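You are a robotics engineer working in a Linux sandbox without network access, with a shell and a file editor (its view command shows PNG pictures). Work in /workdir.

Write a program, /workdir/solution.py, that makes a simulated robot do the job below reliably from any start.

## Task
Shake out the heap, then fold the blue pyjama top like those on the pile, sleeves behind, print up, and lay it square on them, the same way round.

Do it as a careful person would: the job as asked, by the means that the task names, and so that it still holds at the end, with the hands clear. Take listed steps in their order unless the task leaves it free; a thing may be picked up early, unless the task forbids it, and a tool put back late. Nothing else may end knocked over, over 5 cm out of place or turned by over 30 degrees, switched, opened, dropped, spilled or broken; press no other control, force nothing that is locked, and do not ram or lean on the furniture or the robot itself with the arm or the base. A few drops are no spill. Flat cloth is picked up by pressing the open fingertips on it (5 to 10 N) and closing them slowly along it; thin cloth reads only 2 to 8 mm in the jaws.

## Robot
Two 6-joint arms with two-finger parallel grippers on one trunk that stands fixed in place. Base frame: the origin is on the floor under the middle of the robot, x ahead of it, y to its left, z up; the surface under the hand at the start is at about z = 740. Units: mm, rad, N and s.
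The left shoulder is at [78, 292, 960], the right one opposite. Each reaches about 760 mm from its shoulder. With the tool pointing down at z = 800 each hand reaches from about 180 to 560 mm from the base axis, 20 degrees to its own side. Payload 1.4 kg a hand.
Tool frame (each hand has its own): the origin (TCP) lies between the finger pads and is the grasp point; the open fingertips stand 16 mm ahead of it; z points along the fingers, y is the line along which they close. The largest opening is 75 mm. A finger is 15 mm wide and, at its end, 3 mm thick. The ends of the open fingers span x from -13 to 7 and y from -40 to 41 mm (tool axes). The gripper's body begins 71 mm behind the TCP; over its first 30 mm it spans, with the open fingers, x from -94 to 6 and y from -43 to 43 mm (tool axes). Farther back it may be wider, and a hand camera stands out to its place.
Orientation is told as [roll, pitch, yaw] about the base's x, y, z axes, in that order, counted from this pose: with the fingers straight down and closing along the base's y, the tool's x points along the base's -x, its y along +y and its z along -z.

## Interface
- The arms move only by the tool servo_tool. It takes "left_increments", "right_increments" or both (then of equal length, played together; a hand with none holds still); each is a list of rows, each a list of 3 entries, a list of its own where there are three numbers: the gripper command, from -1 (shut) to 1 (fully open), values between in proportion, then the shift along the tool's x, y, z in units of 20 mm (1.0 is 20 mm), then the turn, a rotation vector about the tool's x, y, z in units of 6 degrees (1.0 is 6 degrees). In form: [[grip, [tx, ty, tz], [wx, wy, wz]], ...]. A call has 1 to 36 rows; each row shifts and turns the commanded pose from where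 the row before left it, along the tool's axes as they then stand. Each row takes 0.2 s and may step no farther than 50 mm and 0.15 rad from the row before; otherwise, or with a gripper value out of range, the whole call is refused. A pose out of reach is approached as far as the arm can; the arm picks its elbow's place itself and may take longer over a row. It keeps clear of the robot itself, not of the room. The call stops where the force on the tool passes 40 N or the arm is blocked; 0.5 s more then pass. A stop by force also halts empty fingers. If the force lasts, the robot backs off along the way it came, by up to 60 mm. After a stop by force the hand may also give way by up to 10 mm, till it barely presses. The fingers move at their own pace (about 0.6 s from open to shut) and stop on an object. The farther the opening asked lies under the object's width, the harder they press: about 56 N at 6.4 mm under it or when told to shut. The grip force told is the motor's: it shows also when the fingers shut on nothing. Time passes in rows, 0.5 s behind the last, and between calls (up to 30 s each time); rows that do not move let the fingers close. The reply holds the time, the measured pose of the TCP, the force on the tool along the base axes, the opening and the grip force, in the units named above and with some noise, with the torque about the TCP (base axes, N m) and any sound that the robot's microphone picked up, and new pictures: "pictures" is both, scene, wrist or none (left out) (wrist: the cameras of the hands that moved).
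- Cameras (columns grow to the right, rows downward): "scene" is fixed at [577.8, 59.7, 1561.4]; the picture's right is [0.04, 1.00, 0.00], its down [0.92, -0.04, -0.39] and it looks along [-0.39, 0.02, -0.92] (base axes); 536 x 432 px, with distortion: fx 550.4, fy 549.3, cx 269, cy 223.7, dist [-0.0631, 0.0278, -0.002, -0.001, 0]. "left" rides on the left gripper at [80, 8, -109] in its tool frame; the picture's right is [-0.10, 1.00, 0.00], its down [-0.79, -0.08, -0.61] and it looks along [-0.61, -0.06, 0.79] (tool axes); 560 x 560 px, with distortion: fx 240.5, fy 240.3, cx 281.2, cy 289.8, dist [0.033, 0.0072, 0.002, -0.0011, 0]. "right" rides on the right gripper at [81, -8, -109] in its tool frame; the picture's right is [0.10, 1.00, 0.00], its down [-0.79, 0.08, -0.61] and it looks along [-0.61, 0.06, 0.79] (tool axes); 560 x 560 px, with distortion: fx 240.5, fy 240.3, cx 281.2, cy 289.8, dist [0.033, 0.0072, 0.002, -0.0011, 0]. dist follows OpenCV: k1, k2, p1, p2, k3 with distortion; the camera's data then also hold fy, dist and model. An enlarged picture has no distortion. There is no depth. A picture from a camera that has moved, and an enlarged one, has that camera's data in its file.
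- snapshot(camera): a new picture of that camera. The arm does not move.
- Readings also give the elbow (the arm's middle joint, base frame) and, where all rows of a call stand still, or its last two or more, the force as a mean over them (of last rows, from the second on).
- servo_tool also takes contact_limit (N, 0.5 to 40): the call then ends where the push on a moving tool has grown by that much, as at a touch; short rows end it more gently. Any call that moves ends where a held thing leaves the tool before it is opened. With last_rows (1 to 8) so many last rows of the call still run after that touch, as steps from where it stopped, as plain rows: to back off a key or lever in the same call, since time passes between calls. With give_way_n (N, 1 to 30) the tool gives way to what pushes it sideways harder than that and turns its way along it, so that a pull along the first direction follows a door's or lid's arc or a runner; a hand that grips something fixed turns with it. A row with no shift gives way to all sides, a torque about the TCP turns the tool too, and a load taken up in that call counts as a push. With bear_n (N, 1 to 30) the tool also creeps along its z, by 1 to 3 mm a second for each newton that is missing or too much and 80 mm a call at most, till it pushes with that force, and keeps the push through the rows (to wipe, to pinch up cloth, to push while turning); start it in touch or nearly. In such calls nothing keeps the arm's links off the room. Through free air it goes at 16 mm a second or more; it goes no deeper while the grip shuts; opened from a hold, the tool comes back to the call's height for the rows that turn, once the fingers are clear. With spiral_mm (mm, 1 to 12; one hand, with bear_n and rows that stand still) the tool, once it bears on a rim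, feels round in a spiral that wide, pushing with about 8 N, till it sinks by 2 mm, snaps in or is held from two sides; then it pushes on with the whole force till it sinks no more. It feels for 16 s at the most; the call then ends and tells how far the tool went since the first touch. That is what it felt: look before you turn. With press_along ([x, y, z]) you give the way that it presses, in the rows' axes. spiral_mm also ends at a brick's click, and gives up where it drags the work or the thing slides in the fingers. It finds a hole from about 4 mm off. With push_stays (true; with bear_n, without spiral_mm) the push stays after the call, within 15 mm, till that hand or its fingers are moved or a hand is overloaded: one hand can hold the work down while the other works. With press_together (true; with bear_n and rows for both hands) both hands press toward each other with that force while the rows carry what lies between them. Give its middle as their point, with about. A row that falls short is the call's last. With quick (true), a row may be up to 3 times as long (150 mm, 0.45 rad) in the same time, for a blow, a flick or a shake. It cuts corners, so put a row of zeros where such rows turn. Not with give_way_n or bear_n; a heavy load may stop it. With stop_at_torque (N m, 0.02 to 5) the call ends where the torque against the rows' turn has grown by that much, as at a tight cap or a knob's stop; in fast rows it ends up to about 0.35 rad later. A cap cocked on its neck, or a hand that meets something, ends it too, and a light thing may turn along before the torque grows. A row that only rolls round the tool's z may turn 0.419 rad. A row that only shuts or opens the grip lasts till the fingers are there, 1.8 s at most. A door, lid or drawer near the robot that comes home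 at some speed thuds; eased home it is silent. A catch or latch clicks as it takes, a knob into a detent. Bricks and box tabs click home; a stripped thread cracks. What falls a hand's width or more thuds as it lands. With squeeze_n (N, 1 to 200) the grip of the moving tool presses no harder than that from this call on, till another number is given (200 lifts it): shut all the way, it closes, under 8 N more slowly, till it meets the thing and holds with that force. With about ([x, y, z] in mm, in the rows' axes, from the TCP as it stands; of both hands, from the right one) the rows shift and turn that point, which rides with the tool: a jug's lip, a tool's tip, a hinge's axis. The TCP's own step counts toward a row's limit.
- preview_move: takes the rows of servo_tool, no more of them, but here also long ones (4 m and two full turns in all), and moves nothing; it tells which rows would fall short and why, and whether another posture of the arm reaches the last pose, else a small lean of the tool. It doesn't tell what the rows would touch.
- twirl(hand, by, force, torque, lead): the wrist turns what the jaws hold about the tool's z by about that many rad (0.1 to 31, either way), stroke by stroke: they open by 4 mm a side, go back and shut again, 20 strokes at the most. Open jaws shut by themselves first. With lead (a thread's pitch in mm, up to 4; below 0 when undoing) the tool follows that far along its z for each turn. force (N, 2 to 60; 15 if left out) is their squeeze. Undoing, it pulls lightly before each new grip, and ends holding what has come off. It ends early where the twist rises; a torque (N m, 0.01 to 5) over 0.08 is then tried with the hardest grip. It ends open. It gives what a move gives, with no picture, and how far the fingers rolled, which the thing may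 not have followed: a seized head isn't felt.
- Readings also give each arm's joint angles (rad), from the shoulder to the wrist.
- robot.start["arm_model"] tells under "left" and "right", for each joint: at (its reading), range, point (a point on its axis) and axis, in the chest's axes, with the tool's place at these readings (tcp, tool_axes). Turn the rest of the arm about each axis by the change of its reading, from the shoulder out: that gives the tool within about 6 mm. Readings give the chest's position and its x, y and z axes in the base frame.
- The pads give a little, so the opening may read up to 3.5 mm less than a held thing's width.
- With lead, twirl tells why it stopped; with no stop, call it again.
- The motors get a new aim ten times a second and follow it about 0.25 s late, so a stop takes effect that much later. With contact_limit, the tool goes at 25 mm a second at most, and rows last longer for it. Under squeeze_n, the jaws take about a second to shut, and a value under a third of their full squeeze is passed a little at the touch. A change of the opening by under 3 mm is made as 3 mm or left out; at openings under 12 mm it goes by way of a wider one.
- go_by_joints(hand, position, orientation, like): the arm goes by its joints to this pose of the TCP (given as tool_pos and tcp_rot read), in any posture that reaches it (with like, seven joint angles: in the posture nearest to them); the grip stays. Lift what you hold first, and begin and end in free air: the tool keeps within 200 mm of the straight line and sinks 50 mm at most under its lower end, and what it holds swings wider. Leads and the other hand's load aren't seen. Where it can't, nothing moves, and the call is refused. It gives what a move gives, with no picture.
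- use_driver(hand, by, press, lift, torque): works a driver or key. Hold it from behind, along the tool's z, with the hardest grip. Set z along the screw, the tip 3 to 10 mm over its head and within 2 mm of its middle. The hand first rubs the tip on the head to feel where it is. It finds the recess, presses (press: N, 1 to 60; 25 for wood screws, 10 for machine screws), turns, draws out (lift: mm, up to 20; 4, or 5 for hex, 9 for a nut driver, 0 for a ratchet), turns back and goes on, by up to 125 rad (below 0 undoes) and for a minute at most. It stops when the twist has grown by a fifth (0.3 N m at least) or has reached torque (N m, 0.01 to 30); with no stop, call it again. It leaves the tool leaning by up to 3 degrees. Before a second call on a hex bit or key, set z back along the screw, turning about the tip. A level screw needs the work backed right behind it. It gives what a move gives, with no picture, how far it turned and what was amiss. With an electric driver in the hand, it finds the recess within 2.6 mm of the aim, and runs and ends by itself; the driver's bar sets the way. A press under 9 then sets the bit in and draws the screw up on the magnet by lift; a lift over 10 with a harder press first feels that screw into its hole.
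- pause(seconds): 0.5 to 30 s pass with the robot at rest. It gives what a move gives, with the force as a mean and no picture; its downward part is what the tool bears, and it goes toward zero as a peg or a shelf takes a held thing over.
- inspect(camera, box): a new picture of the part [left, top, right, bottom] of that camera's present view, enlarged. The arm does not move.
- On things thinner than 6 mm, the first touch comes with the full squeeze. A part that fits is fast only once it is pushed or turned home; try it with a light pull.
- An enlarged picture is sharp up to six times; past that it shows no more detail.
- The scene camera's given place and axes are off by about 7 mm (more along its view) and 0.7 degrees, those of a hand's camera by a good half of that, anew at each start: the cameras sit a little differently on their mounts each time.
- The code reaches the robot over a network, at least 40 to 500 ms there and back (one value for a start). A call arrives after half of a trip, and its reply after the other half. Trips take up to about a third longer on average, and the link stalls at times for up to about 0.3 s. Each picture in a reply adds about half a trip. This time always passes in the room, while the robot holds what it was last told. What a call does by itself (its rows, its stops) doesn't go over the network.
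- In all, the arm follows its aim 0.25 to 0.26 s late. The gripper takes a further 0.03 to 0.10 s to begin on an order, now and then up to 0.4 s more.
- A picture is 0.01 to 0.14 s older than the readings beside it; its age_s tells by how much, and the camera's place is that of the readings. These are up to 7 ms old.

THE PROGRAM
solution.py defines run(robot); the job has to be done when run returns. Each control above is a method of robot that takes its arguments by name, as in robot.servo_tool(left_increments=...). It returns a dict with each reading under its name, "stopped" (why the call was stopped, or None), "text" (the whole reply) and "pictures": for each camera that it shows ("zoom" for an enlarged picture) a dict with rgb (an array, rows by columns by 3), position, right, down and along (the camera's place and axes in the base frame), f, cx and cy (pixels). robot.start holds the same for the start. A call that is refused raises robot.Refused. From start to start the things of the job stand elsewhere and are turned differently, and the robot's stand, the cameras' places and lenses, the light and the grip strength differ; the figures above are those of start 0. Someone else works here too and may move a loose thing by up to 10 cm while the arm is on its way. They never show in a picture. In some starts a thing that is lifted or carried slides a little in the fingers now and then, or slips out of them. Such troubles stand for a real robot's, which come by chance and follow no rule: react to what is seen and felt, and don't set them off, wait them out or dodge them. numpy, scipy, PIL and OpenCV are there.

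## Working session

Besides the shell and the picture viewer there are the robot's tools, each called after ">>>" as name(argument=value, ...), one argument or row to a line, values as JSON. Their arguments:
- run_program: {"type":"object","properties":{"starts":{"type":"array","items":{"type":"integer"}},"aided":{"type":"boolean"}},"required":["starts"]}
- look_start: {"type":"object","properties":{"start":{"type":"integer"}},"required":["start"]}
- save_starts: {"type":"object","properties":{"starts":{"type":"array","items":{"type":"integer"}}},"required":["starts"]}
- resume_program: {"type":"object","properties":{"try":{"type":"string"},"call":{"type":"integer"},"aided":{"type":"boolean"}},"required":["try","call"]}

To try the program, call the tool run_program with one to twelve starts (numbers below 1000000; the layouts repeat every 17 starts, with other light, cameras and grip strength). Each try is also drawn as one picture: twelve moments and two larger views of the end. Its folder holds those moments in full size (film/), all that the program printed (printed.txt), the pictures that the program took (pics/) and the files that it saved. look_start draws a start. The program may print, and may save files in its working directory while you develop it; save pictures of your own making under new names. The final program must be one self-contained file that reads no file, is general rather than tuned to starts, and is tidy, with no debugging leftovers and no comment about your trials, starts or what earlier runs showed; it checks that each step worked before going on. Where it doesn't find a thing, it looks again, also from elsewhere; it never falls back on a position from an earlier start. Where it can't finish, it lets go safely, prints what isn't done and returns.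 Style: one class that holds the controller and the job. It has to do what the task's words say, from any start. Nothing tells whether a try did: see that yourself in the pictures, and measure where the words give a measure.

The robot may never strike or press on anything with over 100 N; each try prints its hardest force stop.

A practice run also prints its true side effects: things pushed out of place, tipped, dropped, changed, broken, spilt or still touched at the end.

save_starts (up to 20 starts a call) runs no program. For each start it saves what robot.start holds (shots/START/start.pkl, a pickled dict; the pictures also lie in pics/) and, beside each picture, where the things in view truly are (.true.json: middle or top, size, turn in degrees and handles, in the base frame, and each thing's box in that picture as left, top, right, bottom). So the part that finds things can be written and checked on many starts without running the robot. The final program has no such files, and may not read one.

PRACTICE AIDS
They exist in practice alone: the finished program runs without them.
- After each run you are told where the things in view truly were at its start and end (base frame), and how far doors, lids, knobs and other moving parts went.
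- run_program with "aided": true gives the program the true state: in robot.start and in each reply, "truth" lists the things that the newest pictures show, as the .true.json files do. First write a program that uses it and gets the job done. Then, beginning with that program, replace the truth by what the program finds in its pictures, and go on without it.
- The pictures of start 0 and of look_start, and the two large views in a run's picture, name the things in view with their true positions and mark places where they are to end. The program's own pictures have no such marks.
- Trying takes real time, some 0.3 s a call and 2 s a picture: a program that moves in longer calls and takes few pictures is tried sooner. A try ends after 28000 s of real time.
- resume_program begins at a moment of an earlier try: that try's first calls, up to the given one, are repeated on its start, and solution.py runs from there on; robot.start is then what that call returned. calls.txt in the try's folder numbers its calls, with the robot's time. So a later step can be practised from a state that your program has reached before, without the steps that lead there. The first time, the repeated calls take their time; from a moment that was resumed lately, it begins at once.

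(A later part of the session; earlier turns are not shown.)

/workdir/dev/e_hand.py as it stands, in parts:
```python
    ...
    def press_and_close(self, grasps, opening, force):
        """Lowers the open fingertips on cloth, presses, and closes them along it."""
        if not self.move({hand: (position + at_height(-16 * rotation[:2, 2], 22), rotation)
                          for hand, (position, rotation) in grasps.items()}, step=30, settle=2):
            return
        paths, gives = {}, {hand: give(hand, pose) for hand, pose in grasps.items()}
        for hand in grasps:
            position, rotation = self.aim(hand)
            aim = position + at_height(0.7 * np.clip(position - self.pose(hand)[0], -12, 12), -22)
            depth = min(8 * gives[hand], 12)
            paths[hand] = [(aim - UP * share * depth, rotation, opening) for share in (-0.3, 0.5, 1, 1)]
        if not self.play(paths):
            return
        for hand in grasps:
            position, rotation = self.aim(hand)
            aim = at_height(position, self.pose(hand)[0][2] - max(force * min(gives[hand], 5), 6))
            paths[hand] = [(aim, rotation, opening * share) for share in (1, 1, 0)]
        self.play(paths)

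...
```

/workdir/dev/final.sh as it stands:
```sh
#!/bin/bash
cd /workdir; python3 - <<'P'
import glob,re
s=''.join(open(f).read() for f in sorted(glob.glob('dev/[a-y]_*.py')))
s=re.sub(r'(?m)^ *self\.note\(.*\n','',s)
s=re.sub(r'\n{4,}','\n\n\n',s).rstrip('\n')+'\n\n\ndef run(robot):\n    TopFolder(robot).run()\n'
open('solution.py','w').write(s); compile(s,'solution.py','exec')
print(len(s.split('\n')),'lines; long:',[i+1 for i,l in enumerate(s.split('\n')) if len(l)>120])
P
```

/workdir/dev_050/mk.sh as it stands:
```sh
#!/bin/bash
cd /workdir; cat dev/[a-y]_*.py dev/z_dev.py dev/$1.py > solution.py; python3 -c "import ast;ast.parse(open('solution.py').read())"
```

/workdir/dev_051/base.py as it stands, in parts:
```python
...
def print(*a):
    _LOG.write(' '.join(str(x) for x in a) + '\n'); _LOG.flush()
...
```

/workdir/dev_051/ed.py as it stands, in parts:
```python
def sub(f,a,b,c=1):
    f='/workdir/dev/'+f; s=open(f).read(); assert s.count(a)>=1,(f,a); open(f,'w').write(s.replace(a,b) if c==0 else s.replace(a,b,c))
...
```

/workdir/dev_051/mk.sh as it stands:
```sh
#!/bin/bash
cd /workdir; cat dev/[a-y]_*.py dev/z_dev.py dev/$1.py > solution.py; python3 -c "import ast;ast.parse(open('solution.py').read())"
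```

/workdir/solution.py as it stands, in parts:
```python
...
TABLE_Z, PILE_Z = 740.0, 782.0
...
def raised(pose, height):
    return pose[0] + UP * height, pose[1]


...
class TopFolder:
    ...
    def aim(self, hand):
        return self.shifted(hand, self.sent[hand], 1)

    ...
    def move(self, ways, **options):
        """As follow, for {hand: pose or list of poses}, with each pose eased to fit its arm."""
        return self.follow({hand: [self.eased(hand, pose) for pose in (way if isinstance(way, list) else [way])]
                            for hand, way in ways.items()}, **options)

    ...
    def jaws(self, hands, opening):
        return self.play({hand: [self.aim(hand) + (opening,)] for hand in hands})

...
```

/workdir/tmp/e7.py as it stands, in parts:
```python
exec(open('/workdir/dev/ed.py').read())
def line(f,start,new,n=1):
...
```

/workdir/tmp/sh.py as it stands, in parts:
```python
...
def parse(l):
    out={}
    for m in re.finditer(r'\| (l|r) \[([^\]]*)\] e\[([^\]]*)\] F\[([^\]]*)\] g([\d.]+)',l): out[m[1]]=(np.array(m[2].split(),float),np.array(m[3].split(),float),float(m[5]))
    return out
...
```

```bash
cd /workdir && sed -n 1240,1650p solution.py
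```

```text
        def costs_after(states, lengths):
            kinds = np.broadcast_to(np.interp(lengths, PUSH_LENGTHS, range(3)), states.shape[:2])
            return np.minimum(self.misplacement(states) + 0.3 + (lengths / 50) ** 2,
                              ndimage.map_coordinates(likely, [*indices(states), kinds], order=1, cval=60.0))

        return costs_after

    def push_way(self, hand, first, last, normal):
        """Poses for a push with the shut fingers, whose front stands nearly upright, or None."""
        poses, count = [], int(np.linalg.norm(last - first) / 32) + 2
        spin = azimuth(hand, first) - normal
        first, last = np.array([first, last]) + PUSH_SHORT * unit(azimuth(hand, (first + last) / 2))
        for point in [first - 40 * unit(normal), first - 20 * unit(normal), *np.linspace(first, last, count)]:
            wish = attitude(normal, PUSH_LEAN + (FINGER_SLANTS @ unit(spin)).max(), spin)
            guess, rises = (poses[-1][1], (0,)) if poses else (wish, (0, 90))
            cost, found = self.arranged({hand: at_height(point, PUSH_Z)}, {hand: wish}, {hand: guess},
                                        twist=30, lean=8, rises=rises)
            pose = found[hand]
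            edges = np.c_[np.tan(np.radians(FINGER_SLANTS)), np.ones(4)] @ pose[1].T
            centres = spheres(hand, pose, joints_for(hand, pose))[:, :2]
            if (np.isinf(cost) or (edges[:, :2] @ unit(normal) / edges[:, 2]).max() > 0.06
                    or (self.off_walls(centres) - SPHERE_RADIUS).min() < -12
                    or poses and np.linalg.norm(to_rotvec(poses[-1][1].T @ pose[1])) > 0.3):
                return None
            poses.append(pose)
            spin = bearing(pose[1][:, 1]) - 90 - normal
        return poses

    def push_pile(self, hand, way):
        """Moves the shut fingertips along a way just over the table, each joint led by what its friction holds back."""
        if hand == "left":
            self.park("right")
        self.opening[hand] = 0.0
        before = joints_for(hand, raised(way[0], 90))
        done = self.travel({hand: raised(way[0], 90)})
        legs = []
        for start, end in zip(way, way[1:]):
            legs += self.between(hand, start, end, max(round(np.linalg.norm(end[0] - start[0]) / PUSH_LEG), 1), False)
        lead, lag = np.zeros(6), np.zeros(3)
        for index, pose in enumerate(way[:1] + legs + way[-1:]):
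            joints = joints_for(hand, pose)
            lead, before = np.clip(lead + 6 * (joints - before), -JOINT_LAG, JOINT_LAG), joints
            position, rotation = pose_for(hand, joints + PUSH_LEAD * lead - JOINT_SAG)
            if not (done and self.follow({hand: [(position - lag, rotation)]}, step=24)):
                break
            off = self.pose(hand)[0] - pose[0]
            # Fingertips that ride up the pile's side would leave its lowest garment behind.
            if off[2] > PUSH_RISE:
                break
            # What friction holds back on the way down is let go as soon as the hand moves sideways.
            gain = 1.0 if off[2] < 0 else min(0.15 * index, PUSH_GAIN)
            lag = np.clip(lag + off * (0.3, 0.3, gain), -16, (16, 16, 11))
        position, rotation = self.pose(hand)
        behind = position + (way[0][0] - way[2][0]) * 0.6
        self.move({hand: [(behind + UP * rise, rotation) for rise in (15, 100)]}, step=30)
        self.opening[hand] = 75.0
        if hand == "left":
            self.park("left")

    def next_push(self, pile, futile):
        """The best push for the pile, as a hand, its way and the frame that it leads to; None if none is worth it.

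        futile lists the places where pushes began that led nowhere.
        """
        state = pile.state()[None]
        staying = self.misplacement(state)[0]
        lengths = ([20, 30] if staying < 15 else []) + [40, 60, 90, 125, 160]
        outcomes, firsts, lasts, normals, efforts = self.pushes(
            state, (np.linspace(-0.65, 0.65, 11), np.linspace(-20, 20, 9), lengths), 35)
        fresh = np.all([np.linalg.norm(firsts[0] - point, axis=1) > 45 for point in futile], axis=0)
        values = np.where(fresh, self.pushes_home(outcomes, np.linalg.norm(lasts - firsts, axis=2))[0], np.inf)
        choices = []
        for hand in HANDS:
            own = values + efforts[hand][0]
            best = own.reshape(44, -1).argmin(axis=1) + np.arange(0, len(own), len(own) // 44)
            choices += [(own[index], hand, index) for index in best if own[index] < staying]
        for _, hand, index in sorted(choices):
            if way := self.push_way(hand, firsts[0, index], lasts[0, index], normals[index]):
                return hand, way, Frame(outcomes[0, index], outcomes[0, index, 2])
        return None

    def return_pile(self):
        """Pushes the pile back to where it lay."""
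        self.park("left")
        self.pushes_home = self.push_costs(self.pile.state())
        self.pile, futile = self.see_pile(self.pile), []
        for _ in range(20):
            push = self.next_push(self.pile, futile)
            if push is None:
                break
            hand, way, expected = push
            self.push_pile(hand, way)
            before, self.pile = self.pile, self.see_pile(expected)
            futile = futile + [tips_of(way[2])[:2]] if np.dot(before.offset_of(self.pile), (1, 2)) < 12 else []
        self.pile_away = False
        off, turned = self.home.offset_of(self.pile)
        if off > 40 or turned > 24:
            raise Unfinished("the pile is %d mm and %d degrees from where it lay" % (off, turned))

    # ------------------------------------------------------------------- job

    def see_top(self, guess, s, z):
        """The top's outline from above a guessed frame's place s, and its own frame, from its print at height z."""
        outline = self.find_top(self.look(guess.xy(s, 0)), (TABLE_Z + 2 + z) / 2)
        found = {view["camera"]: self.print_in(view, guess, z) for view in outline.views}
        best, clearest = max(found.values(), key=lambda match: match[0])
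        if best < PRINT_SHOWS:
            raise Setback("the print does not show")
        frames = {hand: frame for hand, (score, frame) in found.items()
                  if score >= PRINT_SHOWS and np.linalg.norm(frame.xy(*MOON) - clearest.xy(*MOON)) < 45}
        moon = np.mean([frame.xy(*MOON) for frame in frames.values()], axis=0)
        self.print_offsets = {hand: np.clip(frame.xy(*MOON) - moon, -20, 20) for hand, frame in frames.items()}
        return outline, Frame(moon, bearing(sum(unit(frame.heading) for frame in frames.values()))).moved(*-MOON)

    def cuffs(self, outline):
        """The sleeves' ends, the left hand's first.

        They lie beside the print if that shows, else at a heap's two ends, else about where the hands last laid them.
        """
        cells = self.cells_of(outline)
        hull = cv2.convexHull(cells.astype(np.float32))[:, 0].astype(float)
        guess = Frame(cells.mean(axis=0), self.shake_at.heading + 160).moved(*-MOON)
        score, top = self.print_in(outline.views[-1], guess, outline.z, 130, 80)
        shows = score >= PRINT_SHOWS and np.ptp(hull, axis=0).max() > 300
        if shows or not self.heaped:
            s, t = (top if shows else self.shake_at.moved(CUFF_LAY[-1][0] + 105, 0, 180)).st(hull).T
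            return hull[[np.argmax(side * t - 0.5 * np.abs(s - 105)) for side in (-1, 1)]]
        apart = np.linalg.norm(hull[:, None] - hull, axis=2)
        ends = hull[list(np.unravel_index(apart.argmax(), apart.shape))]
        return ends[np.argsort(ends @ unit(-55))]

    def draw_closer(self, outline, point, receiver):
        """Draws the cloth at a point, or as near to it as a hand reaches, some way toward the receiving hand."""
        near, far = sorted(HANDS, key=lambda hand: distance(hand, point))
        cells = self.cells_of(outline._replace(mask=ndimage.binary_erosion(outline.mask, iterations=4)))
        beyond = np.maximum(distance(near, cells) - CUFF_REACH + 15, 0) + np.maximum(10 - self.on_table(cells), 0)
        point = cells[np.argmin(np.linalg.norm(cells - point, axis=1) + 10 * beyond)]
        self.park(far)
        closing = bearing(point - cells.mean(axis=0)) + CUFF_CLOSING
        self.pinch(self.grasps_at({near: at_height(point, TABLE_Z + 3)}, closing, 30), outline, CUFF_OPENING, hover=120)
        toward = self.shake_at.xy(450, 130 * SIDES[receiver]) - point
        goal = point + np.clip(distance(receiver, point) - 580, 60, 190) * unit(bearing(toward))
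        stations = [({near: at_height(point, TABLE_Z + 28)}, 15), ({near: at_height(goal, TABLE_Z + 14)}, 15)]
        self.carry(self.ways_through(stations, twist=40), step=25)
        self.let_go([near], rise=110)

    def cuff_grasps(self, outline):
        """Grasps at the cuffs, and the outline then; a cuff that its hand cannot reach is first drawn closer."""
        for _ in range(4):
            ends = self.cuffs(outline)
            axis = bearing(ends[0] - ends[1])
            points = {hand: at_height(Frame(end, axis).xy(*CUFF_INSETS[hand]), TABLE_Z + 3)
                      for hand, end in zip(HANDS, ends)}
            lacks = {hand: max(distance(hand, point) - CUFF_REACH, -self.on_table(point[:2]))
                     for hand, point in points.items()}
            worse = max(HANDS, key=lacks.get)
            if lacks[worse] < 0 and (grasps := self.grasps_at(points, axis + CUFF_CLOSING, 20)):
                return grasps, outline
            self.draw_closer(outline, points[worse][:2], worse)
            outline = self.find_top(self.look(ends.mean(axis=0)))
        raise Setback("the top cannot be reached as it lies")

    def shake_out(self, outline):
        """Lifts the top by its cuffs, stretches and shakes it, and lays it on its front with the hem far and free."""
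        self.pinch(*self.cuff_grasps(outline), CUFF_OPENING, hover=120, force=6)
        self.heaped = False
        self.carry({hand: raised(self.aim(hand), 120) for hand in HANDS})
        self.carry(self.cuff_ways([(450, 260, 30)], 350), by_joints=True)
        for width in (420, 460, 500):
            self.carry(self.cuff_ways([(440, 350, 35)], width), settle=1)
            if width - self.hands_apart() > 22:
                break
        width = min(width, self.hands_apart() + 10)
        self.shake(80, 2)
        self.carry(self.cuff_ways(CUFF_LAY[:1], width), step=35, settle=2)
        self.carry(self.cuff_ways(CUFF_LAY[1:], width), step=38)
        self.let_go(opening=CUFF_OPENING)
        return self.find_top(self.look(self.shake_at.xy(450, 0)))

    def spread(self, outline):
        """Lifts the top by the corners of its hem, shakes it, and lays it flat on its back."""
        cells = self.shake_at.st(self.cells_of(outline))
        cells = cells[cells[:, 0] > cells[:, 0].max() - 110]
        corners = np.array([cells[np.argmax(cells @ (1, 0.8 * side))] for side in (1, -1)])
        hem = self.shake_at.moved(*corners.mean(axis=0), bearing(corners[0] - corners[1]) - 90)
        width = np.linalg.norm(corners[0] - corners[1])
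        if abs(width - 2 * TOP_HALF_WIDTH) > 35:
            raise Setback("the hem does not lie free")
        points = self.abreast(hem, [(-HEM_INSET[0], 2, 0)], width - 2 * HEM_INSET[1])[0][0]
        self.pinch(self.grasps_at(points, hem.heading, 25), outline, HEM_OPENING, force=6)
        frame, width = self.spread_at, self.hands_apart() + HEM_TAUT

        def ways(stations, slack=0, turned=0.0):
            return self.ways_through(self.abreast(frame, stations, width - slack), turned, frame.heading, twist=25)

        self.carry(ways([(560, 150, 30), (460, 400, 45)], 20, wrap(frame.heading - self.shake_at.heading)))
        self.carry(ways([(460, 480, 55)]), settle=1)
        self.shake(80, 2)
        self.lay(ways(HEM_LAY), 4)
        self.let_go()

    def lay(self, ways, rest, step=30, settle=1, **options):
        """Carries the top to the start of ways, lets it come to rest for some rows, and lays it along them."""
        self.carry({hand: way[0] for hand, way in ways.items()}, step=35, settle=rest)
        self.carry({hand: way[1:] for hand, way in ways.items()}, step=step, settle=settle, **options)

    def see_flat(self, leeway):
        """The spread top's outline, its frame and the t of its two sides."""
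        outline, top = self.see_top(self.spread_at.moved(HEM_LAY[-1][0] + TOP_LENGTH, 0, 180), 200, TABLE_Z + 6)
        s, t = top.st(self.cells_of(outline)).T
        sides = np.mean([np.percentile(np.r_[0, t[np.abs(s - row) < 6]], (0, 100)) for row in (250, 280, 310)], axis=0)
        if max(*np.abs(np.abs(sides) - TOP_HALF_WIDTH), s.min() - 25, TOP_LENGTH - 5 - s.max()) > 26 * leeway:
            raise Setback("the top does not lie flat")
        return outline, top, sides

    def halve(self, leeway):
        """Lifts the flat top by its sides at half its length, and lays it down with the lower half behind."""
        outline, top, sides = self.see_flat(leeway)
        middle = top.moved(HALF_LENGTH, sides.mean(), 180 + HALF_SKEW)
        points = self.abreast(middle, [(0, 2, 0)], np.ptp(sides) - 2 * HALF_INSET)[0][0]
        grasps = self.grasps_at(points, middle.heading + 180, reversal=1.2)
        self.pinch(grasps, outline, HALF_OPENING, by_print=top.heading)
        frame, width = self.halve_at, self.hands_apart() + HALF_TAUT
        stations = self.abreast(middle, [(0, 100, 15), (0, 200, 25), (0, 290, 30)], width)
        self.carry(self.ways_through(stations, twist=25), step=40)
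        self.shake(40, 1)
        stations = self.abreast(frame, HALF_LAY, width)
        self.lay(self.ways_through(stations, wrap(frame.heading - middle.heading), frame.heading, FOLD_TWIST), 3)
        self.let_go()

    def see_half(self, leeway):
        """The halved top's outline, its frame and its length from the collar to the fold."""
        outline, printed = self.see_top(self.halve_at.moved(2 * PILE_HALF[0], 0, 180), 120, TABLE_Z + 14)
        s, t = printed.st(self.cells_of(outline)).T
        columns = np.arange(-90, 91, 10)
        slope, length = np.polyfit(columns, [s[np.abs(t - column) < 5].max(initial=0) for column in columns], 1)
        skew = np.degrees(np.arctan(slope))
        top = printed.moved(*MOON, -skew / 2).moved(*-MOON)
        s, t = top.st(self.cells_of(outline)).T
        collar_end = s[np.abs(t) < SIDE_FOLD].min()
        if max(abs(length - 216) / 15, abs(skew) / 4.5, abs(collar_end - 4) / 17) > leeway:
            raise Setback("the fold across the top is not straight")
        return outline, top, length

    def pile_offsets(self):
        """How far each hand has to shift to meet the pile as its camera sees it; fetches it anew if it has moved."""
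        for _ in range(3):
            self.park("right")
            seen = self.see_pile(self.pile, hand="left")
            off, turned = self.pile.offset_of(seen)
            if off < 50 and turned < 12:
                break
            self.fetch_pile()
        s, t = 0.9 * np.clip(self.pile.st(seen.origin), -20, 20)
        return {"left": self.pile.xy(s, t) - self.pile.origin, "right": self.pile.xy(s, 0) - self.pile.origin}

    def pinch_side(self, outline, top):
        """Pinches all layers of the halved top at both ends of a side's fold; gives the grasps and their middle's s."""
        s, t = top.st(self.cells_of(outline)).T
        ends = {"left": s[np.abs(t - SIDE_FOLD) < 6].max() - FOLD_INSET, "right": SHOULDER_INSET}
        points = {hand: at_height(top.xy(end, SIDE_FOLD), TABLE_Z + 3) for hand, end in ends.items()}
        grasps = self.pinch(self.grasps_at(points, top.heading + 90, leans=SIDE_LEANS), outline, SIDE_OPENING,
                            force=8, spread=30, by_print=top.heading + 90, least_gap=1.5)
        # The pinch at the shoulder has to catch the hem below it too.
        for gap in SIDE_GAPS:
            if self.reply["right_finger_gap"] < gap:
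                self.jaws(["right"], SIDE_OPENING)
                self.move({"right": raised(self.pose("right"), 30)})
                self.press_and_close({"right": grasps["right"]}, SIDE_OPENING, 10)
        return grasps, (ends["left"] + ends["right"]) / 2

    def fold_onto_pile(self, leeway):
        """Lifts the halved top by one side's fold, so that this sleeve hangs behind, and lays it over the other."""
        offsets = self.pile_offsets()
        outline, top, length = self.see_half(1.5 * leeway)
        grasps, middle = self.pinch_side(outline, top)
        fold, width = top.moved(middle, SIDE_FOLD, -90), self.hands_apart() + SIDE_TAUT
        stations = self.abreast(fold, [(5, 60, 5), (30, 200, 15), (40, 340, 25)], width)
        self.carry(self.ways_through(stations, 0, fold.heading, FOLD_TWIST, grasps, SIDE_LEANS), step=40)
        self.lay_on_pile(grasps, fold.heading, width, length / 2 - middle + LAY_FORWARD, offsets, leeway)
        self.jaws(HANDS, 25)
        self.covered = True
        self.move({hand: backed(self.aim(hand), 30) for hand in HANDS}, step=20)
        apart = {hand: tips_of(self.aim(hand)) + at_height(-30 * side * unit(self.pile.heading), 70)
                 for hand, side in SIDES.items()}
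        self.move(self.ways_through([(apart, 10)], twist=40), step=30)

    def lay_on_pile(self, grasps, heading, width, forward, offsets, leeway):
        """Lays the hanging top across the pile; while it comes to lie askew, lifts it again and corrects the way."""
        midway = Frame(self.pile.origin, self.pile.heading + wrap(self.home.heading - self.pile.heading) / 2)
        creep = CREEP * midway.st(self.home.origin)
        turned, shift = wrap(self.pile.heading + 90 - heading), np.zeros(2)
        across = self.pile.moved(forward - creep[0], -creep[1], 90)
        for tolerance, gain in ((10, 0.9), (12, 0.7), (14, 0.7), (22 * leeway, 0.0)):
            # Hanging, the top leans toward its fold, so the hands stay toward the collar by a share of their height.
            shear = (LAY_SHEAR + (shift[1] - shift[0]) / 180) * unit(self.pile.heading)
            stations = [({hand: point + at_height(offsets[hand] + shear * (point[2] - PILE_Z), 0)
                          for hand, point in points.items()}, tilt)
                        for points, tilt in self.abreast(across, PILE_LAY, width, PILE_Z)]
            self.lay(self.ways_through(stations, turned, across.heading, FOLD_TWIST, grasps, LAY_LEANS), 6,
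                     step=25, settle=2, pictures="wrist")
            error = self.laid_at() + creep[0]
            if np.abs(error).max() < tolerance:
                return
            shift = np.clip(shift - gain * error, -40, 40)
            across = self.pile.moved(forward + shift[0] - creep[0], -creep[1], 90)
            stations = self.abreast(across, PILE_LIFT, width, PILE_Z)
            self.carry(self.ways_through(stations, turned, across.heading, FOLD_TWIST, grasps, SIDE_LEANS), step=40)
        raise Setback("the top does not come to lie square on the pile")

    def beyond_corner(self, view, side, name):
        """How far a mask reaches, across the line of sight, beyond one of the pile's far corners."""
        corner = self.pile.xy(side * 104, 85)
        curtain = Frame(corner, bearing(corner - view["position"][:2]) - side * 90)
        outward, z = np.meshgrid(np.arange(-70.0, 71), np.arange(TABLE_Z + 5, TABLE_Z + 95))
        pixels = self.project(view, np.dstack([curtain.xy(outward, 0), z]))
        covered = cv2.remap(self.colours(view)[name].astype(np.float32), *pixels, cv2.INTER_LINEAR).sum(axis=0) > 3
        return outward[0, covered].max(initial=-40)

    def laid_at(self):
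        """From the hands that have just laid the top: how far its near and its far side lie off along the pile."""
        left, right = (self.close_view(hand) for hand in HANDS)
        at_fold = self.beyond_corner(left, -1, "top") - np.clip(self.beyond_corner(left, -1, "upper"), -30, 5)
        # A camera that isn't beyond the collar's edge sees the near corner in the far one's place.
        sees_corner = self.pile.st(right["position"])[0] > PILE_HALF[0]
        at_collar = self.beyond_corner(right, 1, "top") if sees_corner else 20 - 0.7 * at_fold
        return LAY_GAUGE @ (1, at_fold, at_collar)

    def inspect_result(self):
        """Checks from above that the top lies along the pile's edges, with its print up and the same way round."""
        self.park("left")
        view, grid = self.look_down(self.pile.origin), self.pile.grid((-220, 220), (-220, 220))
        patches = self.patches([view], grid, (PILE_Z + 6, PILE_Z + 20), "top")
        if not patches:
            self.undone.append("the top does not lie on the pile")
            return
        cells = grid.cells(patches[0])
        off = np.abs(np.array([-cells.min(axis=0), cells.max(axis=0)]) - PILE_HALF).max()
        if off > 25:
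            self.undone.append("an edge of the top lies %d mm from the pile's" % off)
        if self.print_in(view, self.pile.moved(PILE_HALF[0], 0, 180), PILE_Z + 25, 50, 20)[0] < PRINT_SHOWS:
            self.undone.append("the print does not show as on the pile")

    def put_down(self):
        """Lays whatever the hands still hold up on the table, lets go and lifts both hands clear."""
        holding = [hand for hand in HANDS if self.holds(hand) and self.aim(hand)[0][2] > TABLE_Z + 45]
        free, width = [hand for hand in HANDS if hand not in holding], np.clip(self.hands_apart(), 130, 280)
        for hand in free:
            self.jaws([hand], 40.0)
        for hand in free:
            self.move({hand: raised(self.aim(hand), max(TABLE_Z + 120 - self.aim(hand)[0][2], 1))})
        for hand in free:
            self.park(hand)
        if holding:
            place = self.halve_at if self.pile_away else self.shake_at.moved(330, 0)
            stations = [({hand: points[hand] for hand in holding}, tilt)
                        for points, tilt in self.abreast(place, [(180, 260, 30), (30, 30, 10)], width)]
            self.move(self.ways_through(stations, twist=90), step=30)
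            self.let_go(holding, 40.0, 110)

    def clear_up(self):
        self.put_down()
        if self.pile_away:
            self.return_pile()

    def work(self):
        """The whole job; after a setback it begins again with shaking out, and in time grows less particular."""
        outline = self.survey()
        self.plan_spreading()
        self.plan_folding()
        for leeway in LEEWAYS:
            try:
                self.spread(self.shake_out(outline))
                self.halve(leeway)
                self.see_half(leeway)
                self.fetch_pile()
                self.fold_onto_pile(leeway)
                break
            except Setback as setback:
                print("Beginning again: %s." % setback)
                self.clear_up()
                outline = self.find_top(self.look(self.spread_at.xy(480, 0)))
        else:
            raise Unfinished("the top does not come to lie neatly")
        self.inspect_result()
        self.return_pile()

    def run(self):
        """Does the job, leaves the hands empty and clear in any case, and prints what is not done."""
        try:
            self.work()
        except Exception as reason:
            self.undone.append(str(reason) if self.covered else "the top is not folded on the pile: %s" % reason)
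                self.clear_up()
        for hand in HANDS:
            with contextlib.suppress(Unfinished, self.robot.Refused):
                self.jaws([hand], 75.0)
                self.park(hand)
        if self.pile_away:
            self.undone.append("the pile is not back where it lay")
        print("Not done: %s." % "; ".join(self.undone) if self.undone else "The top lies folded on the pile.")


def run(robot):
    TopFolder(robot).run()
```

```bash
cd /workdir && export OMP_NUM_THREADS=1 && cat > tmp/undef.py <<'P'
import ast,builtins,symtable,re,sys
src=open('/workdir/solution.py').read()
top=symtable.symtable(src,'s','exec')
glob={s.get_name() for s in top.get_symbols() if s.is_assigned() or s.is_imported() or s.is_namespace()}
used=set()
def walk(t):
    for s in t.get_symbols():
        if s.is_global() and s.is_referenced():
            used.add(s.get_name())
            if s.get_name() not in glob and not hasattr(builtins,s.get_name()): print('UNDEF',t.get_name(),s.get_name())
        if t.get_type()=='function' and s.is_local() and not s.is_referenced() and s.get_name() not in('_','self'):
            if not any(s.get_name() in [x.get_name() for x in allsyms(c)] for c in t.get_children()): print('unused local',t.get_name(),s.get_name())
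    for c in t.get_children(): walk(c)
def allsyms(t):
    r=list(t.get_symbols())
    for c in t.get_children(): r+=allsyms(c)
    return r
walk(top)
print('unused globals',glob-used-{s.get_name() for s in top.get_symbols() if s.is_referenced()})
tree=ast.parse(src)
meths={n.name for c in tree.body if isinstance(c,ast.ClassDef) for n in c.body if isinstance(n,ast.FunctionDef)}
st={n.attr for n in ast.walk(tree) if isinstance(n,ast.Attribute) and isinstance(n.ctx,ast.Store)}
ld={n.attr for n in ast.walk(tree) if isinstance(n,ast.Attribute) and isinstance(n.ctx,ast.Load) and isinstance(n.value,ast.Name) and n.value.id=='self'}
al={n.attr for n in ast.walk(tree) if isinstance(n,ast.Attribute) and isinstance(n.ctx,ast.Load)}
print('undefined attrs',ld-meths-st); print('unused',(meths|st)-al)
P
python3 tmp/undef.py; bash dev/mk.sh exp16; (for n in 0 2 15; do python3 dev/fake.py $n 2>&1 | tail -4; done) > tmp/f1.txt & (for n in 1 9 16; do python3 dev/fake.py $n 2>&1 | tail -4; done) > tmp/f2.txt; wait; cat tmp/f1.txt tmp/f2.txt
```

```text
unused local genexpr .0
unused local genexpr .0
unused local poses_of values
unused local misfit rise
unused local genexpr .0
unused local between first
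unused local between last
unused local between twist
unused local rows_through by_joints
unused local rows_through index
unused local genexpr .0
unused local follow settle
unused local genexpr .0
unused local genexpr row
unused local jaws opening
unused local genexpr .0
unused local match view
unused local match name
unused local match picture
unused local genexpr .0
unused local look centre
unused local look back
unused local look height
unused local grasps_at twist
unused local grasps_at leans
unused local genexpr .0
unused local genexpr part
unused local genexpr .0
unused local ways_through turned
unused local ways_through heading
unused local ways_through grasps
unused local ways_through leans
unused local ways_through closings
unused local ways_through tilt
unused local ways_through toward
unused local press_and_close opening
unused local press_and_close rotation
unused local press_and_close aim
unused local press_and_close depth
unused local pinch hover
unused local pinch least_gap
unused local carry nearest
unused local genexpr .0
unused local genexpr .0
unused local genexpr hand
unused local genexpr .0
unused local let_go rise
unused local shake stroke
unused local shake times
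unused local shake position
unused local shake rotation
unused local abreast frame
unused local abreast width
unused local abreast floor
unused local abreast s
unused local abreast height
unused local cuff_ways stations
unused local cuff_ways width
unused local cuff_ways frame
unused local cuff_ways side
unused local on_table xy
unused local off_walls xy
unused local genexpr .0
unused local best points
unused local best side
unused local draw_pile lag
unused local draw_pile force
unused local genexpr .0
unused local push_costs costs
unused local push_pile behind
unused local see_top clearest
unused local genexpr .0
unused local cuffs s
unused local cuffs t
unused local see_flat t
unused local lay_on_pile offsets
unused local lay_on_pile shear
unused local genexpr .0
unused local put_down points
unused globals {'run'}
undefined attrs set()
unused {'__init__'}
Not done: the top does not lie on the pile.
0 t 221 gap [ 44. 124.] pushes 6 []
Not done: an edge of the top lies 254 mm from the pile's.
2 t 266 gap [ 40. 106.] pushes 8 []
Not done: the top does not lie on the pile.
15 t 224 gap [ 43. 127.] pushes 5 []
Not done: an edge of the top lies 98 mm from the pile's.
1 t 294 gap [42. 71.] pushes 10 []
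Not done: the top is not folded on the pile: ([1.3546012367883193, 0.0567410370060777, 2.1004370840401427], [-1.006165925319528e-15, -5.293620229126517e-15, -2.2544988283838485e-15]).
9 t 225 gap [44. 82.] pushes 6 ["EXC AssertionError(([1.3546012367883193, 0.0567410370060777, 2.1004370840401427], [-1.006165925319528e-15, -5.293620229126517e-15, -2.2544988283838485e-15])) [('run', 1644), ('work', 1629), ('fold_onto_pile', 1526), ('pinch_side', 1519), ('press_and_close', 869), ('play', 55), ('play', 1670), ('play', 430), ('servo_tool', 22)]"]
Not done: an edge of the top lies 214 mm from the pile's.
16 t 268 gap [ 39. 129.] pushes 8 []
```

```bash
cd /workdir && export OMP_NUM_THREADS=1 && python3 - <<'P'
exec(open('/workdir/dev/ed.py').read())
import glob
print(open('/workdir/dev/ed.py').read())
for f in glob.glob('dev/[a-y]_*.py'):
    s=open(f).read()
    a="            paths[hand] = [(aim, rotation, opening * share) for share in (1, 1, 0)]\n"
    if a in s:
        s=s.replace(a,"            paths[hand] = [((position + aim) / 2, rotation, opening)]\n            paths[hand] += [(aim, rotation, opening * share) for share in (1, 1, 0)]\n")
        open(f,'w').write(s); print('fixed',f)
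P
grep -n "for hand in free" -A1 dev/h_job.py; tail -5 dev/c_eye.py; head -5 dev/d_map.py; tail -4 dev/d_map.py; head -4 dev/e_hand.py
```

```text
def sub(f,a,b,c=1):
    f='/workdir/dev/'+f; s=open(f).read(); assert s.count(a)>=1,(f,a); open(f,'w').write(s.replace(a,b) if c==0 else s.replace(a,b,c))
def cut(f,a,b,new):
    f='/workdir/dev/'+f; s=open(f).read(); i=s.index(a); j=s.index(b,i) if b else len(s); open(f,'w').write(s[:i]+new+s[j:])

fixed dev/e_hand.py
256:        for hand in free:
257-            self.jaws([hand], 40.0)
258:        for hand in free:
259-            self.move({hand: raised(self.aim(hand), max(TABLE_Z + 120 - self.aim(hand)[0][2], 1))})
260:        for hand in free:
261-            self.park(hand)
            sag = to_rotvec(refined @ rotation.T)[:2] @ unit(np.degrees(view["joints"][0]) + 90)
            wrist_error = self.wrist_error[hand] + [0, 0, 0, sag, 0, 0]
            view["position"] = self.camera_pose(view, wrist_error, self.mount_error[hand])[0]
            view["rotation"] = refined
        return view
    @staticmethod
    def colours(view):
        """Masks of a picture, by name: the blue top, the pile, its upper garment, the print, and all but the robot."""
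        def filled(mask):
            return ndimage.binary_fill_holes(cv2.morphologyEx(mask.astype(np.uint8), cv2.MORPH_CLOSE, np.ones((3, 3))))
            if back > radius - 250 or self.strains({hand: pose})[0].max() < 4:
                return self.pictures_from({hand: pose})[0]
        raise Unfinished("a place is too far away to be seen")


    # ---------------------------------------------------------------- grasps

    def grasps_at(self, points, closing, twist=15.0, reversal=0.0, leans=UPRIGHT):
```

```bash
cd /workdir && export OMP_NUM_THREADS=1 && python3 - <<'P'
exec(open('/workdir/dev/ed.py').read())
sub('h_job.py','''        for hand in free:
            self.jaws([hand], 40.0)
        for hand in free:
            self.move({hand: raised(self.aim(hand), max(TABLE_Z + 120 - self.aim(hand)[0][2], 1))})
''','''        if free:
            self.jaws(free, 40.0)
            self.move({hand: raised(self.aim(hand), max(TABLE_Z + 120 - self.aim(hand)[0][2], 1)) for hand in free})
''')
s=open('dev/d_map.py').read(); open('dev/d_map.py','w').write('\n'+s.strip('\n')+'\n')
s=open('dev/e_hand.py').read(); open('dev/e_hand.py','w').write('\n'+s.strip('\n')+'\n')
P
bash dev/mk.sh exp16; python3 dev/fake.py 9 | tail -2; bash dev/final.sh; grep -n -B2 "# -----" solution.py | head -60; python3 - <<'P'
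import re
s=open('/workdir/solution.py').read()
print([s[:m.start()].count('\n')+1 for m in re.finditer(r'\n\n\n    ',s)], [s[:m.start()].count('\n')+1 for m in re.finditer(r'[^\n]\n    (def|@static)',s) if '@static' not in s[s.rfind('\n',0,m.start()):m.start()+1]])
P
```

```text
Not done: the top does not lie on the pile.
9 t 244 gap [ 39. 140.] pushes 6 []
1646 lines; long: []
18-from scipy.spatial.transform import Rotation
19-
20:# ---------------------------------------------------------------------- the robot
--
52-          ((220, -25, 1110, 32), (220, 25, 1110, 32))]
53-
54:# ---------------------------------------------------------------------- the garments
--
64-PRINT_SHOWS = 0.2  # the least match with it
65-
66:# ---------------------------------------------------------------------- folding
--
90-LEEWAYS = (1.0, 1.0, 1.0, 1.15, 1.3, 1.5, 2.0)  # by how much the checks are widened, round by round
91-
92:# ---------------------------------------------------------------------- moving the pile
--
329-        self.shake_at = self.spread_at = self.halve_at = self.pile_at = None
330-
331:    # ------------------------------------------------------------------ postures
--
407-        return self.fitted({hand: tips_of(pose) - UP * 9 * abs(pose[1][2, 0])}, {hand: pose[1]})[hand]
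408-
409:    # ------------------------------------------------------------------ moves
--
515-        self.travel({hand: radial_pose(hand, *PARKED)})
516-
517:    # --------------------------------------------------------------- cameras
--
784-        raise Unfinished("a place is too far away to be seen")
785-
786:    # ---------------------------------------------------------------- grasps
--
935-                for hand, side in SIDES.items()}
936-
937:    # ------------------------------------------------------------------ room
--
1101-        self.pile_at = Frame(piles[pile], pile_headings[pile])
1102-
1103:    # ------------------------------------------------------------------ pile
--
1338-            raise Unfinished("the pile is %d mm and %d degrees from where it lay" % (off, turned))
1339-
1340:    # ------------------------------------------------------------------- job
[] []
```

```bash
cd /workdir && python3 - <<'P'
import glob,re
for f in sorted(glob.glob('dev/[a-y]_*.py')):
    s=open(f).read()
    s=re.sub(r'(?m)^( *)# -{20,} (\w.*)$',lambda m:m.group(1)+'# '+'-'*(70-len(m.group(1)))+' '+m.group(2),s)
    open(f,'w').write(s)
P
bash dev/final.sh; grep -n "# -----" solution.py; mkdir -p dev_055 && cp dev/*.py solution.py dev_055/
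```

```text
1646 lines; long: []
20:# ---------------------------------------------------------------------- the robot
54:# ---------------------------------------------------------------------- the garments
66:# ---------------------------------------------------------------------- folding
92:# ---------------------------------------------------------------------- moving the pile
331:    # ------------------------------------------------------------------ postures
409:    # ------------------------------------------------------------------ moves
517:    # ------------------------------------------------------------------ cameras
786:    # ------------------------------------------------------------------ grasps
937:    # ------------------------------------------------------------------ room
1103:    # ------------------------------------------------------------------ pile
1340:    # ------------------------------------------------------------------ job
```

>>> run_program(
  starts=[300,301,302,303,304,305,306,307,308,309,310,311],
)

```text
start 300: the program ran to its end; ended at 367 s after 196 calls; force stops 0; side effects: none; picture: runs/055_start300/film.png
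truly, at the start (base frame, mm): blue pyjama top middle [452.0, 57.0, 771.0], its own corners (two of the hem, then the upper outer ends) [[374.0, 61.0, 741.0], [447.0, 60.0, 742.0], [489.0, -50.0, 741.0], [409.0, 140.0, 741.0]], the middle of its top edge [533.0, 22.0, 745.0], 21% lying open
truly, at the end (base frame, mm): blue pyjama top middle [444.0, -609.0, 795.0], its own corners (two of the hem, then the upper outer ends) [[523.0, -570.0, 783.0], [551.0, -594.0, 783.0], [492.0, -589.0, 796.0], [466.0, -653.0, 782.0]], the middle of its top edge [537.0, -550.0, 788.0], 27% lying open
The top lies folded on the pile.

start 301: the program ran to its end; ended at 473 s after 197 calls; force stops 0; side effects: none; picture: runs/055_start301/film.png
truly, at the start (base frame, mm): blue pyjama top middle [547.0, 114.0, 771.0], its own corners (two of the hem, then the upper outer ends) [[469.0, 102.0, 741.0], [541.0, 116.0, 742.0], [603.0, 16.0, 741.0], [488.0, 186.0, 741.0]], the middle of its top edge [633.0, 95.0, 745.0], 20% lying open
truly, at the end (base frame, mm): blue pyjama top middle [480.0, -565.0, 799.0], its own corners (two of the hem, then the upper outer ends) [[581.0, -591.0, 783.0], [537.0, -588.0, 790.0], [465.0, -594.0, 788.0], [492.0, -589.0, 786.0]], the middle of its top edge [588.0, -571.0, 792.0], 26% lying open
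Beginning again: the fold across the top is not straight.
The top lies folded on the pile.

start 302: the program ran to its end; ended at 399 s after 189 calls; force stops 0; side effects: none; picture: runs/055_start302/film.png
truly, at the start (base frame, mm): blue pyjama top middle [455.0, 94.0, 771.0], its own corners (two of the hem, then the upper outer ends) [[377.0, 92.0, 741.0], [450.0, 97.0, 742.0], [499.0, -11.0, 741.0], [407.0, 173.0, 741.0]], the middle of its top edge [538.0, 64.0, 745.0], 21% lying open
truly, at the end (base frame, mm): blue pyjama top middle [497.0, -628.0, 793.0], its own corners (two of the hem, then the upper outer ends) [[563.0, -505.0, 766.0], [589.0, -642.0, 783.0], [545.0, -609.0, 785.0], [519.0, -641.0, 783.0]], the middle of its top edge [588.0, -577.0, 788.0], 30% lying open
The top lies folded on the pile.

start 303: the program ran to its end; ended at 335 s after 175 calls; force stops 1, the hardest at 40 N; side effects: none; picture: runs/055_start303/film.png
truly, at the start (base frame, mm): blue pyjama top middle [373.0, 100.0, 771.0], its own corners (two of the hem, then the upper outer ends) [[295.0, 90.0, 741.0], [367.0, 102.0, 742.0], [428.0, 1.0, 741.0], [315.0, 173.0, 741.0]], the middle of its top edge [459.0, 79.0, 745.0], 20% lying open
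truly, at the end (base frame, mm): blue pyjama top middle [465.0, -657.0, 797.0], its own corners (two of the hem, then the upper outer ends) [[534.0, -706.0, 783.0], [554.0, -710.0, 783.0], [512.0, -650.0, 793.0], [451.0, -697.0, 788.0]], the middle of its top edge [562.0, -706.0, 788.0], 27% lying open
The top lies folded on the pile.

start 304: the program ran to its end; ended at 400 s after 168 calls; force stops 0; side effects: none; picture: runs/055_start304/film.png
truly, at the start (base frame, mm): blue pyjama top middle [399.0, 142.0, 771.0], its own corners (two of the hem, then the upper outer ends) [[324.0, 163.0, 741.0], [395.0, 146.0, 742.0], [411.0, 29.0, 741.0], [375.0, 232.0, 741.0]], the middle of its top edge [470.0, 90.0, 745.0], 20% lying open
truly, at the end (base frame, mm): blue pyjama top middle [412.0, -647.0, 795.0], its own corners (two of the hem, then the upper outer ends) [[508.0, -660.0, 787.0], [508.0, -698.0, 783.0], [457.0, -629.0, 789.0], [383.0, -662.0, 782.0]], the middle of its top edge [524.0, -640.0, 792.0], 28% lying open
The top lies folded on the pile.

start 305: the program ran to its end; ended at 425 s after 225 calls; force stops 1, the hardest at 40 N; side effects: none; picture: runs/055_start305/film.png
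truly, at the start (base frame, mm): blue pyjama top middle [383.0, -106.0, 771.0], its own corners (two of the hem, then the upper outer ends) [[341.0, -41.0, 741.0], [383.0, -101.0, 742.0], [317.0, -198.0, 741.0], [425.0, -24.0, 741.0]], the middle of its top edge [401.0, -193.0, 745.0], 20% lying open
truly, at the end (base frame, mm): blue pyjama top middle [-7.0, -594.0, 796.0], its own corners (two of the hem, then the upper outer ends) [[97.0, -625.0, 792.0], [50.0, -679.0, 789.0], [27.0, -565.0, 791.0], [25.0, -627.0, 783.0]], the middle of its top edge [78.0, -660.0, 791.0], 27% lying open
The top lies folded on the pile.

start 306: the program ran to its end; ended at 311 s after 159 calls; force stops 0; side effects: none; picture: runs/055_start306/film.png
truly, at the start (base frame, mm): blue pyjama top middle [461.0, 95.0, 771.0], its own corners (two of the hem, then the upper outer ends) [[383.0, 87.0, 741.0], [456.0, 97.0, 742.0], [514.0, -6.0, 741.0], [406.0, 169.0, 741.0]], the middle of its top edge [546.0, 72.0, 745.0], 20% lying open
truly, at the end (base frame, mm): blue pyjama top middle [511.0, -512.0, 794.0], its own corners (two of the hem, then the upper outer ends) [[607.0, -497.0, 786.0], [598.0, -574.0, 785.0], [565.0, -496.0, 785.0], [519.0, -542.0, 785.0]], the middle of its top edge [619.0, -508.0, 793.0], 28% lying open; folded orange pyjama top middle [515.0, -523.0, 771.0], turned -94.0 degrees
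The top lies folded on the pile.

start 307: the program ran to its end; ended at 913 s after 384 calls; force stops 0; side effects: none; picture: runs/055_start307/film.png
truly, at the start (base frame, mm): blue pyjama top middle [393.0, -330.0, 771.0], its own corners (two of the hem, then the upper outer ends) [[326.0, -289.0, 741.0], [390.0, -325.0, 742.0], [373.0, -442.0, 741.0], [395.0, -238.0, 741.0]], the middle of its top edge [446.0, -401.0, 745.0], 21% lying open
truly, at the end (base frame, mm): blue pyjama top middle [-97.0, -841.0, 796.0], its own corners (two of the hem, then the upper outer ends) [[4.0, -840.0, 783.0], [-23.0, -869.0, 784.0], [-68.0, -817.0, 797.0], [-112.0, -848.0, 785.0]], the middle of its top edge [4.0, -891.0, 788.0], 30% lying open
Beginning again: the fold across the top is not straight.
Beginning again: the hem does not lie free.
Beginning again: the print does not show.
Beginning again: the hem does not lie free.
The top lies folded on the pile.

start 308: the program ran to its end; ended at 428 s after 191 calls; force stops 0; side effects: none; picture: runs/055_start308/film.png
truly, at the start (base frame, mm): blue pyjama top middle [428.0, 15.0, 771.0], its own corners (two of the hem, then the upper outer ends) [[379.0, 75.0, 741.0], [427.0, 20.0, 742.0], [373.0, -85.0, 741.0], [461.0, 102.0, 741.0]], the middle of its top edge [456.0, -69.0, 745.0], 21% lying open
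truly, at the end (base frame, mm): blue pyjama top middle [61.0, -595.0, 793.0], its own corners (two of the hem, then the upper outer ends) [[106.0, -691.0, 790.0], [62.0, -691.0, 783.0], [101.0, -616.0, 790.0], [24.0, -604.0, 782.0]], the middle of its top edge [96.0, -692.0, 795.0], 29% lying open
The top lies folded on the pile.

start 309: the program ran to its end; ended at 383 s after 185 calls; force stops 0; side effects: none; picture: runs/055_start309/film.png
truly, at the start (base frame, mm): blue pyjama top middle [360.0, 139.0, 771.0], its own corners (two of the hem, then the upper outer ends) [[291.0, 101.0, 741.0], [354.0, 139.0, 742.0], [447.0, 66.0, 741.0], [280.0, 186.0, 741.0]], the middle of its top edge [447.0, 151.0, 745.0], 21% lying open
truly, at the end (base frame, mm): blue pyjama top middle [380.0, -509.0, 796.0], its own corners (two of the hem, then the upper outer ends) [[414.0, -574.0, 783.0], [427.0, -580.0, 786.0], [440.0, -529.0, 794.0], [356.0, -558.0, 783.0]], the middle of its top edge [480.0, -554.0, 790.0], 27% lying open; folded orange pyjama top middle [386.0, -514.0, 771.0], turned -121.0 degrees; folded green pyjama top middle [385.0, -510.0, 750.0], turned -126.0 degrees
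The top lies folded on the pile.

start 310: the program ran to its end; ended at 442 s after 194 calls; force stops 0; side effects: none; picture: runs/055_start310/film.png
truly, at the start (base frame, mm): blue pyjama top middle [475.0, 56.0, 771.0], its own corners (two of the hem, then the upper outer ends) [[398.0, 42.0, 741.0], [470.0, 58.0, 742.0], [536.0, -40.0, 741.0], [414.0, 126.0, 741.0]], the middle of its top edge [562.0, 40.0, 745.0], 21% lying open
truly, at the end (base frame, mm): blue pyjama top middle [427.0, -602.0, 794.0], its own corners (two of the hem, then the upper outer ends) [[519.0, -635.0, 783.0], [492.0, -676.0, 783.0], [483.0, -605.0, 787.0], [415.0, -645.0, 784.0]], the middle of its top edge [527.0, -647.0, 787.0], 28% lying open
The top lies folded on the pile.

start 311: the program ran to its end; ended at 411 s after 206 calls; force stops 0; side effects: none; picture: runs/055_start311/film.png
truly, at the start (base frame, mm): blue pyjama top middle [436.0, 78.0, 771.0], its own corners (two of the hem, then the upper outer ends) [[358.0, 70.0, 741.0], [431.0, 80.0, 742.0], [488.0, -23.0, 741.0], [381.0, 153.0, 741.0]], the middle of its top edge [521.0, 55.0, 745.0], 20% lying open
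truly, at the end (base frame, mm): blue pyjama top middle [327.0, -678.0, 795.0], its own corners (two of the hem, then the upper outer ends) [[441.0, -681.0, 783.0], [409.0, -740.0, 783.0], [373.0, -670.0, 790.0], [338.0, -714.0, 787.0]], the middle of its top edge [426.0, -689.0, 797.0], 27% lying open
The top lies folded on the pile.
```

```bash
cd /workdir; ls runs/055_start300 runs/055_start300/film; ls runs/055_start300/pics | tail -8; python3 -c "
from PIL import Image
import glob
for f in sorted(glob.glob('runs/055_start300/film/*'))[-3:]+['runs/055_start300/film.png']: print(f,Image.open(f).size)"
```

```text
runs/055_start300:
calls.txt
film
film.png
pics
printed.txt
solution.py

runs/055_start300/film:
00_0s.png
01_30s.png
02_51s.png
03_75s.png
04_100s.png
05_122s.png
06_144s.png
07_178s.png
08_216s.png
09_268s.png
10_314s.png
11_367s.png
178_right.json
178_right.png
196_right.json
196_right.png
216_right.json
216_right.png
226_right.json
226_right.png
runs/055_start300/film/09_268s.png (640, 400)
runs/055_start300/film/10_314s.png (640, 400)
runs/055_start300/film/11_367s.png (640, 400)
runs/055_start300/film.png (1280, 1000)
```

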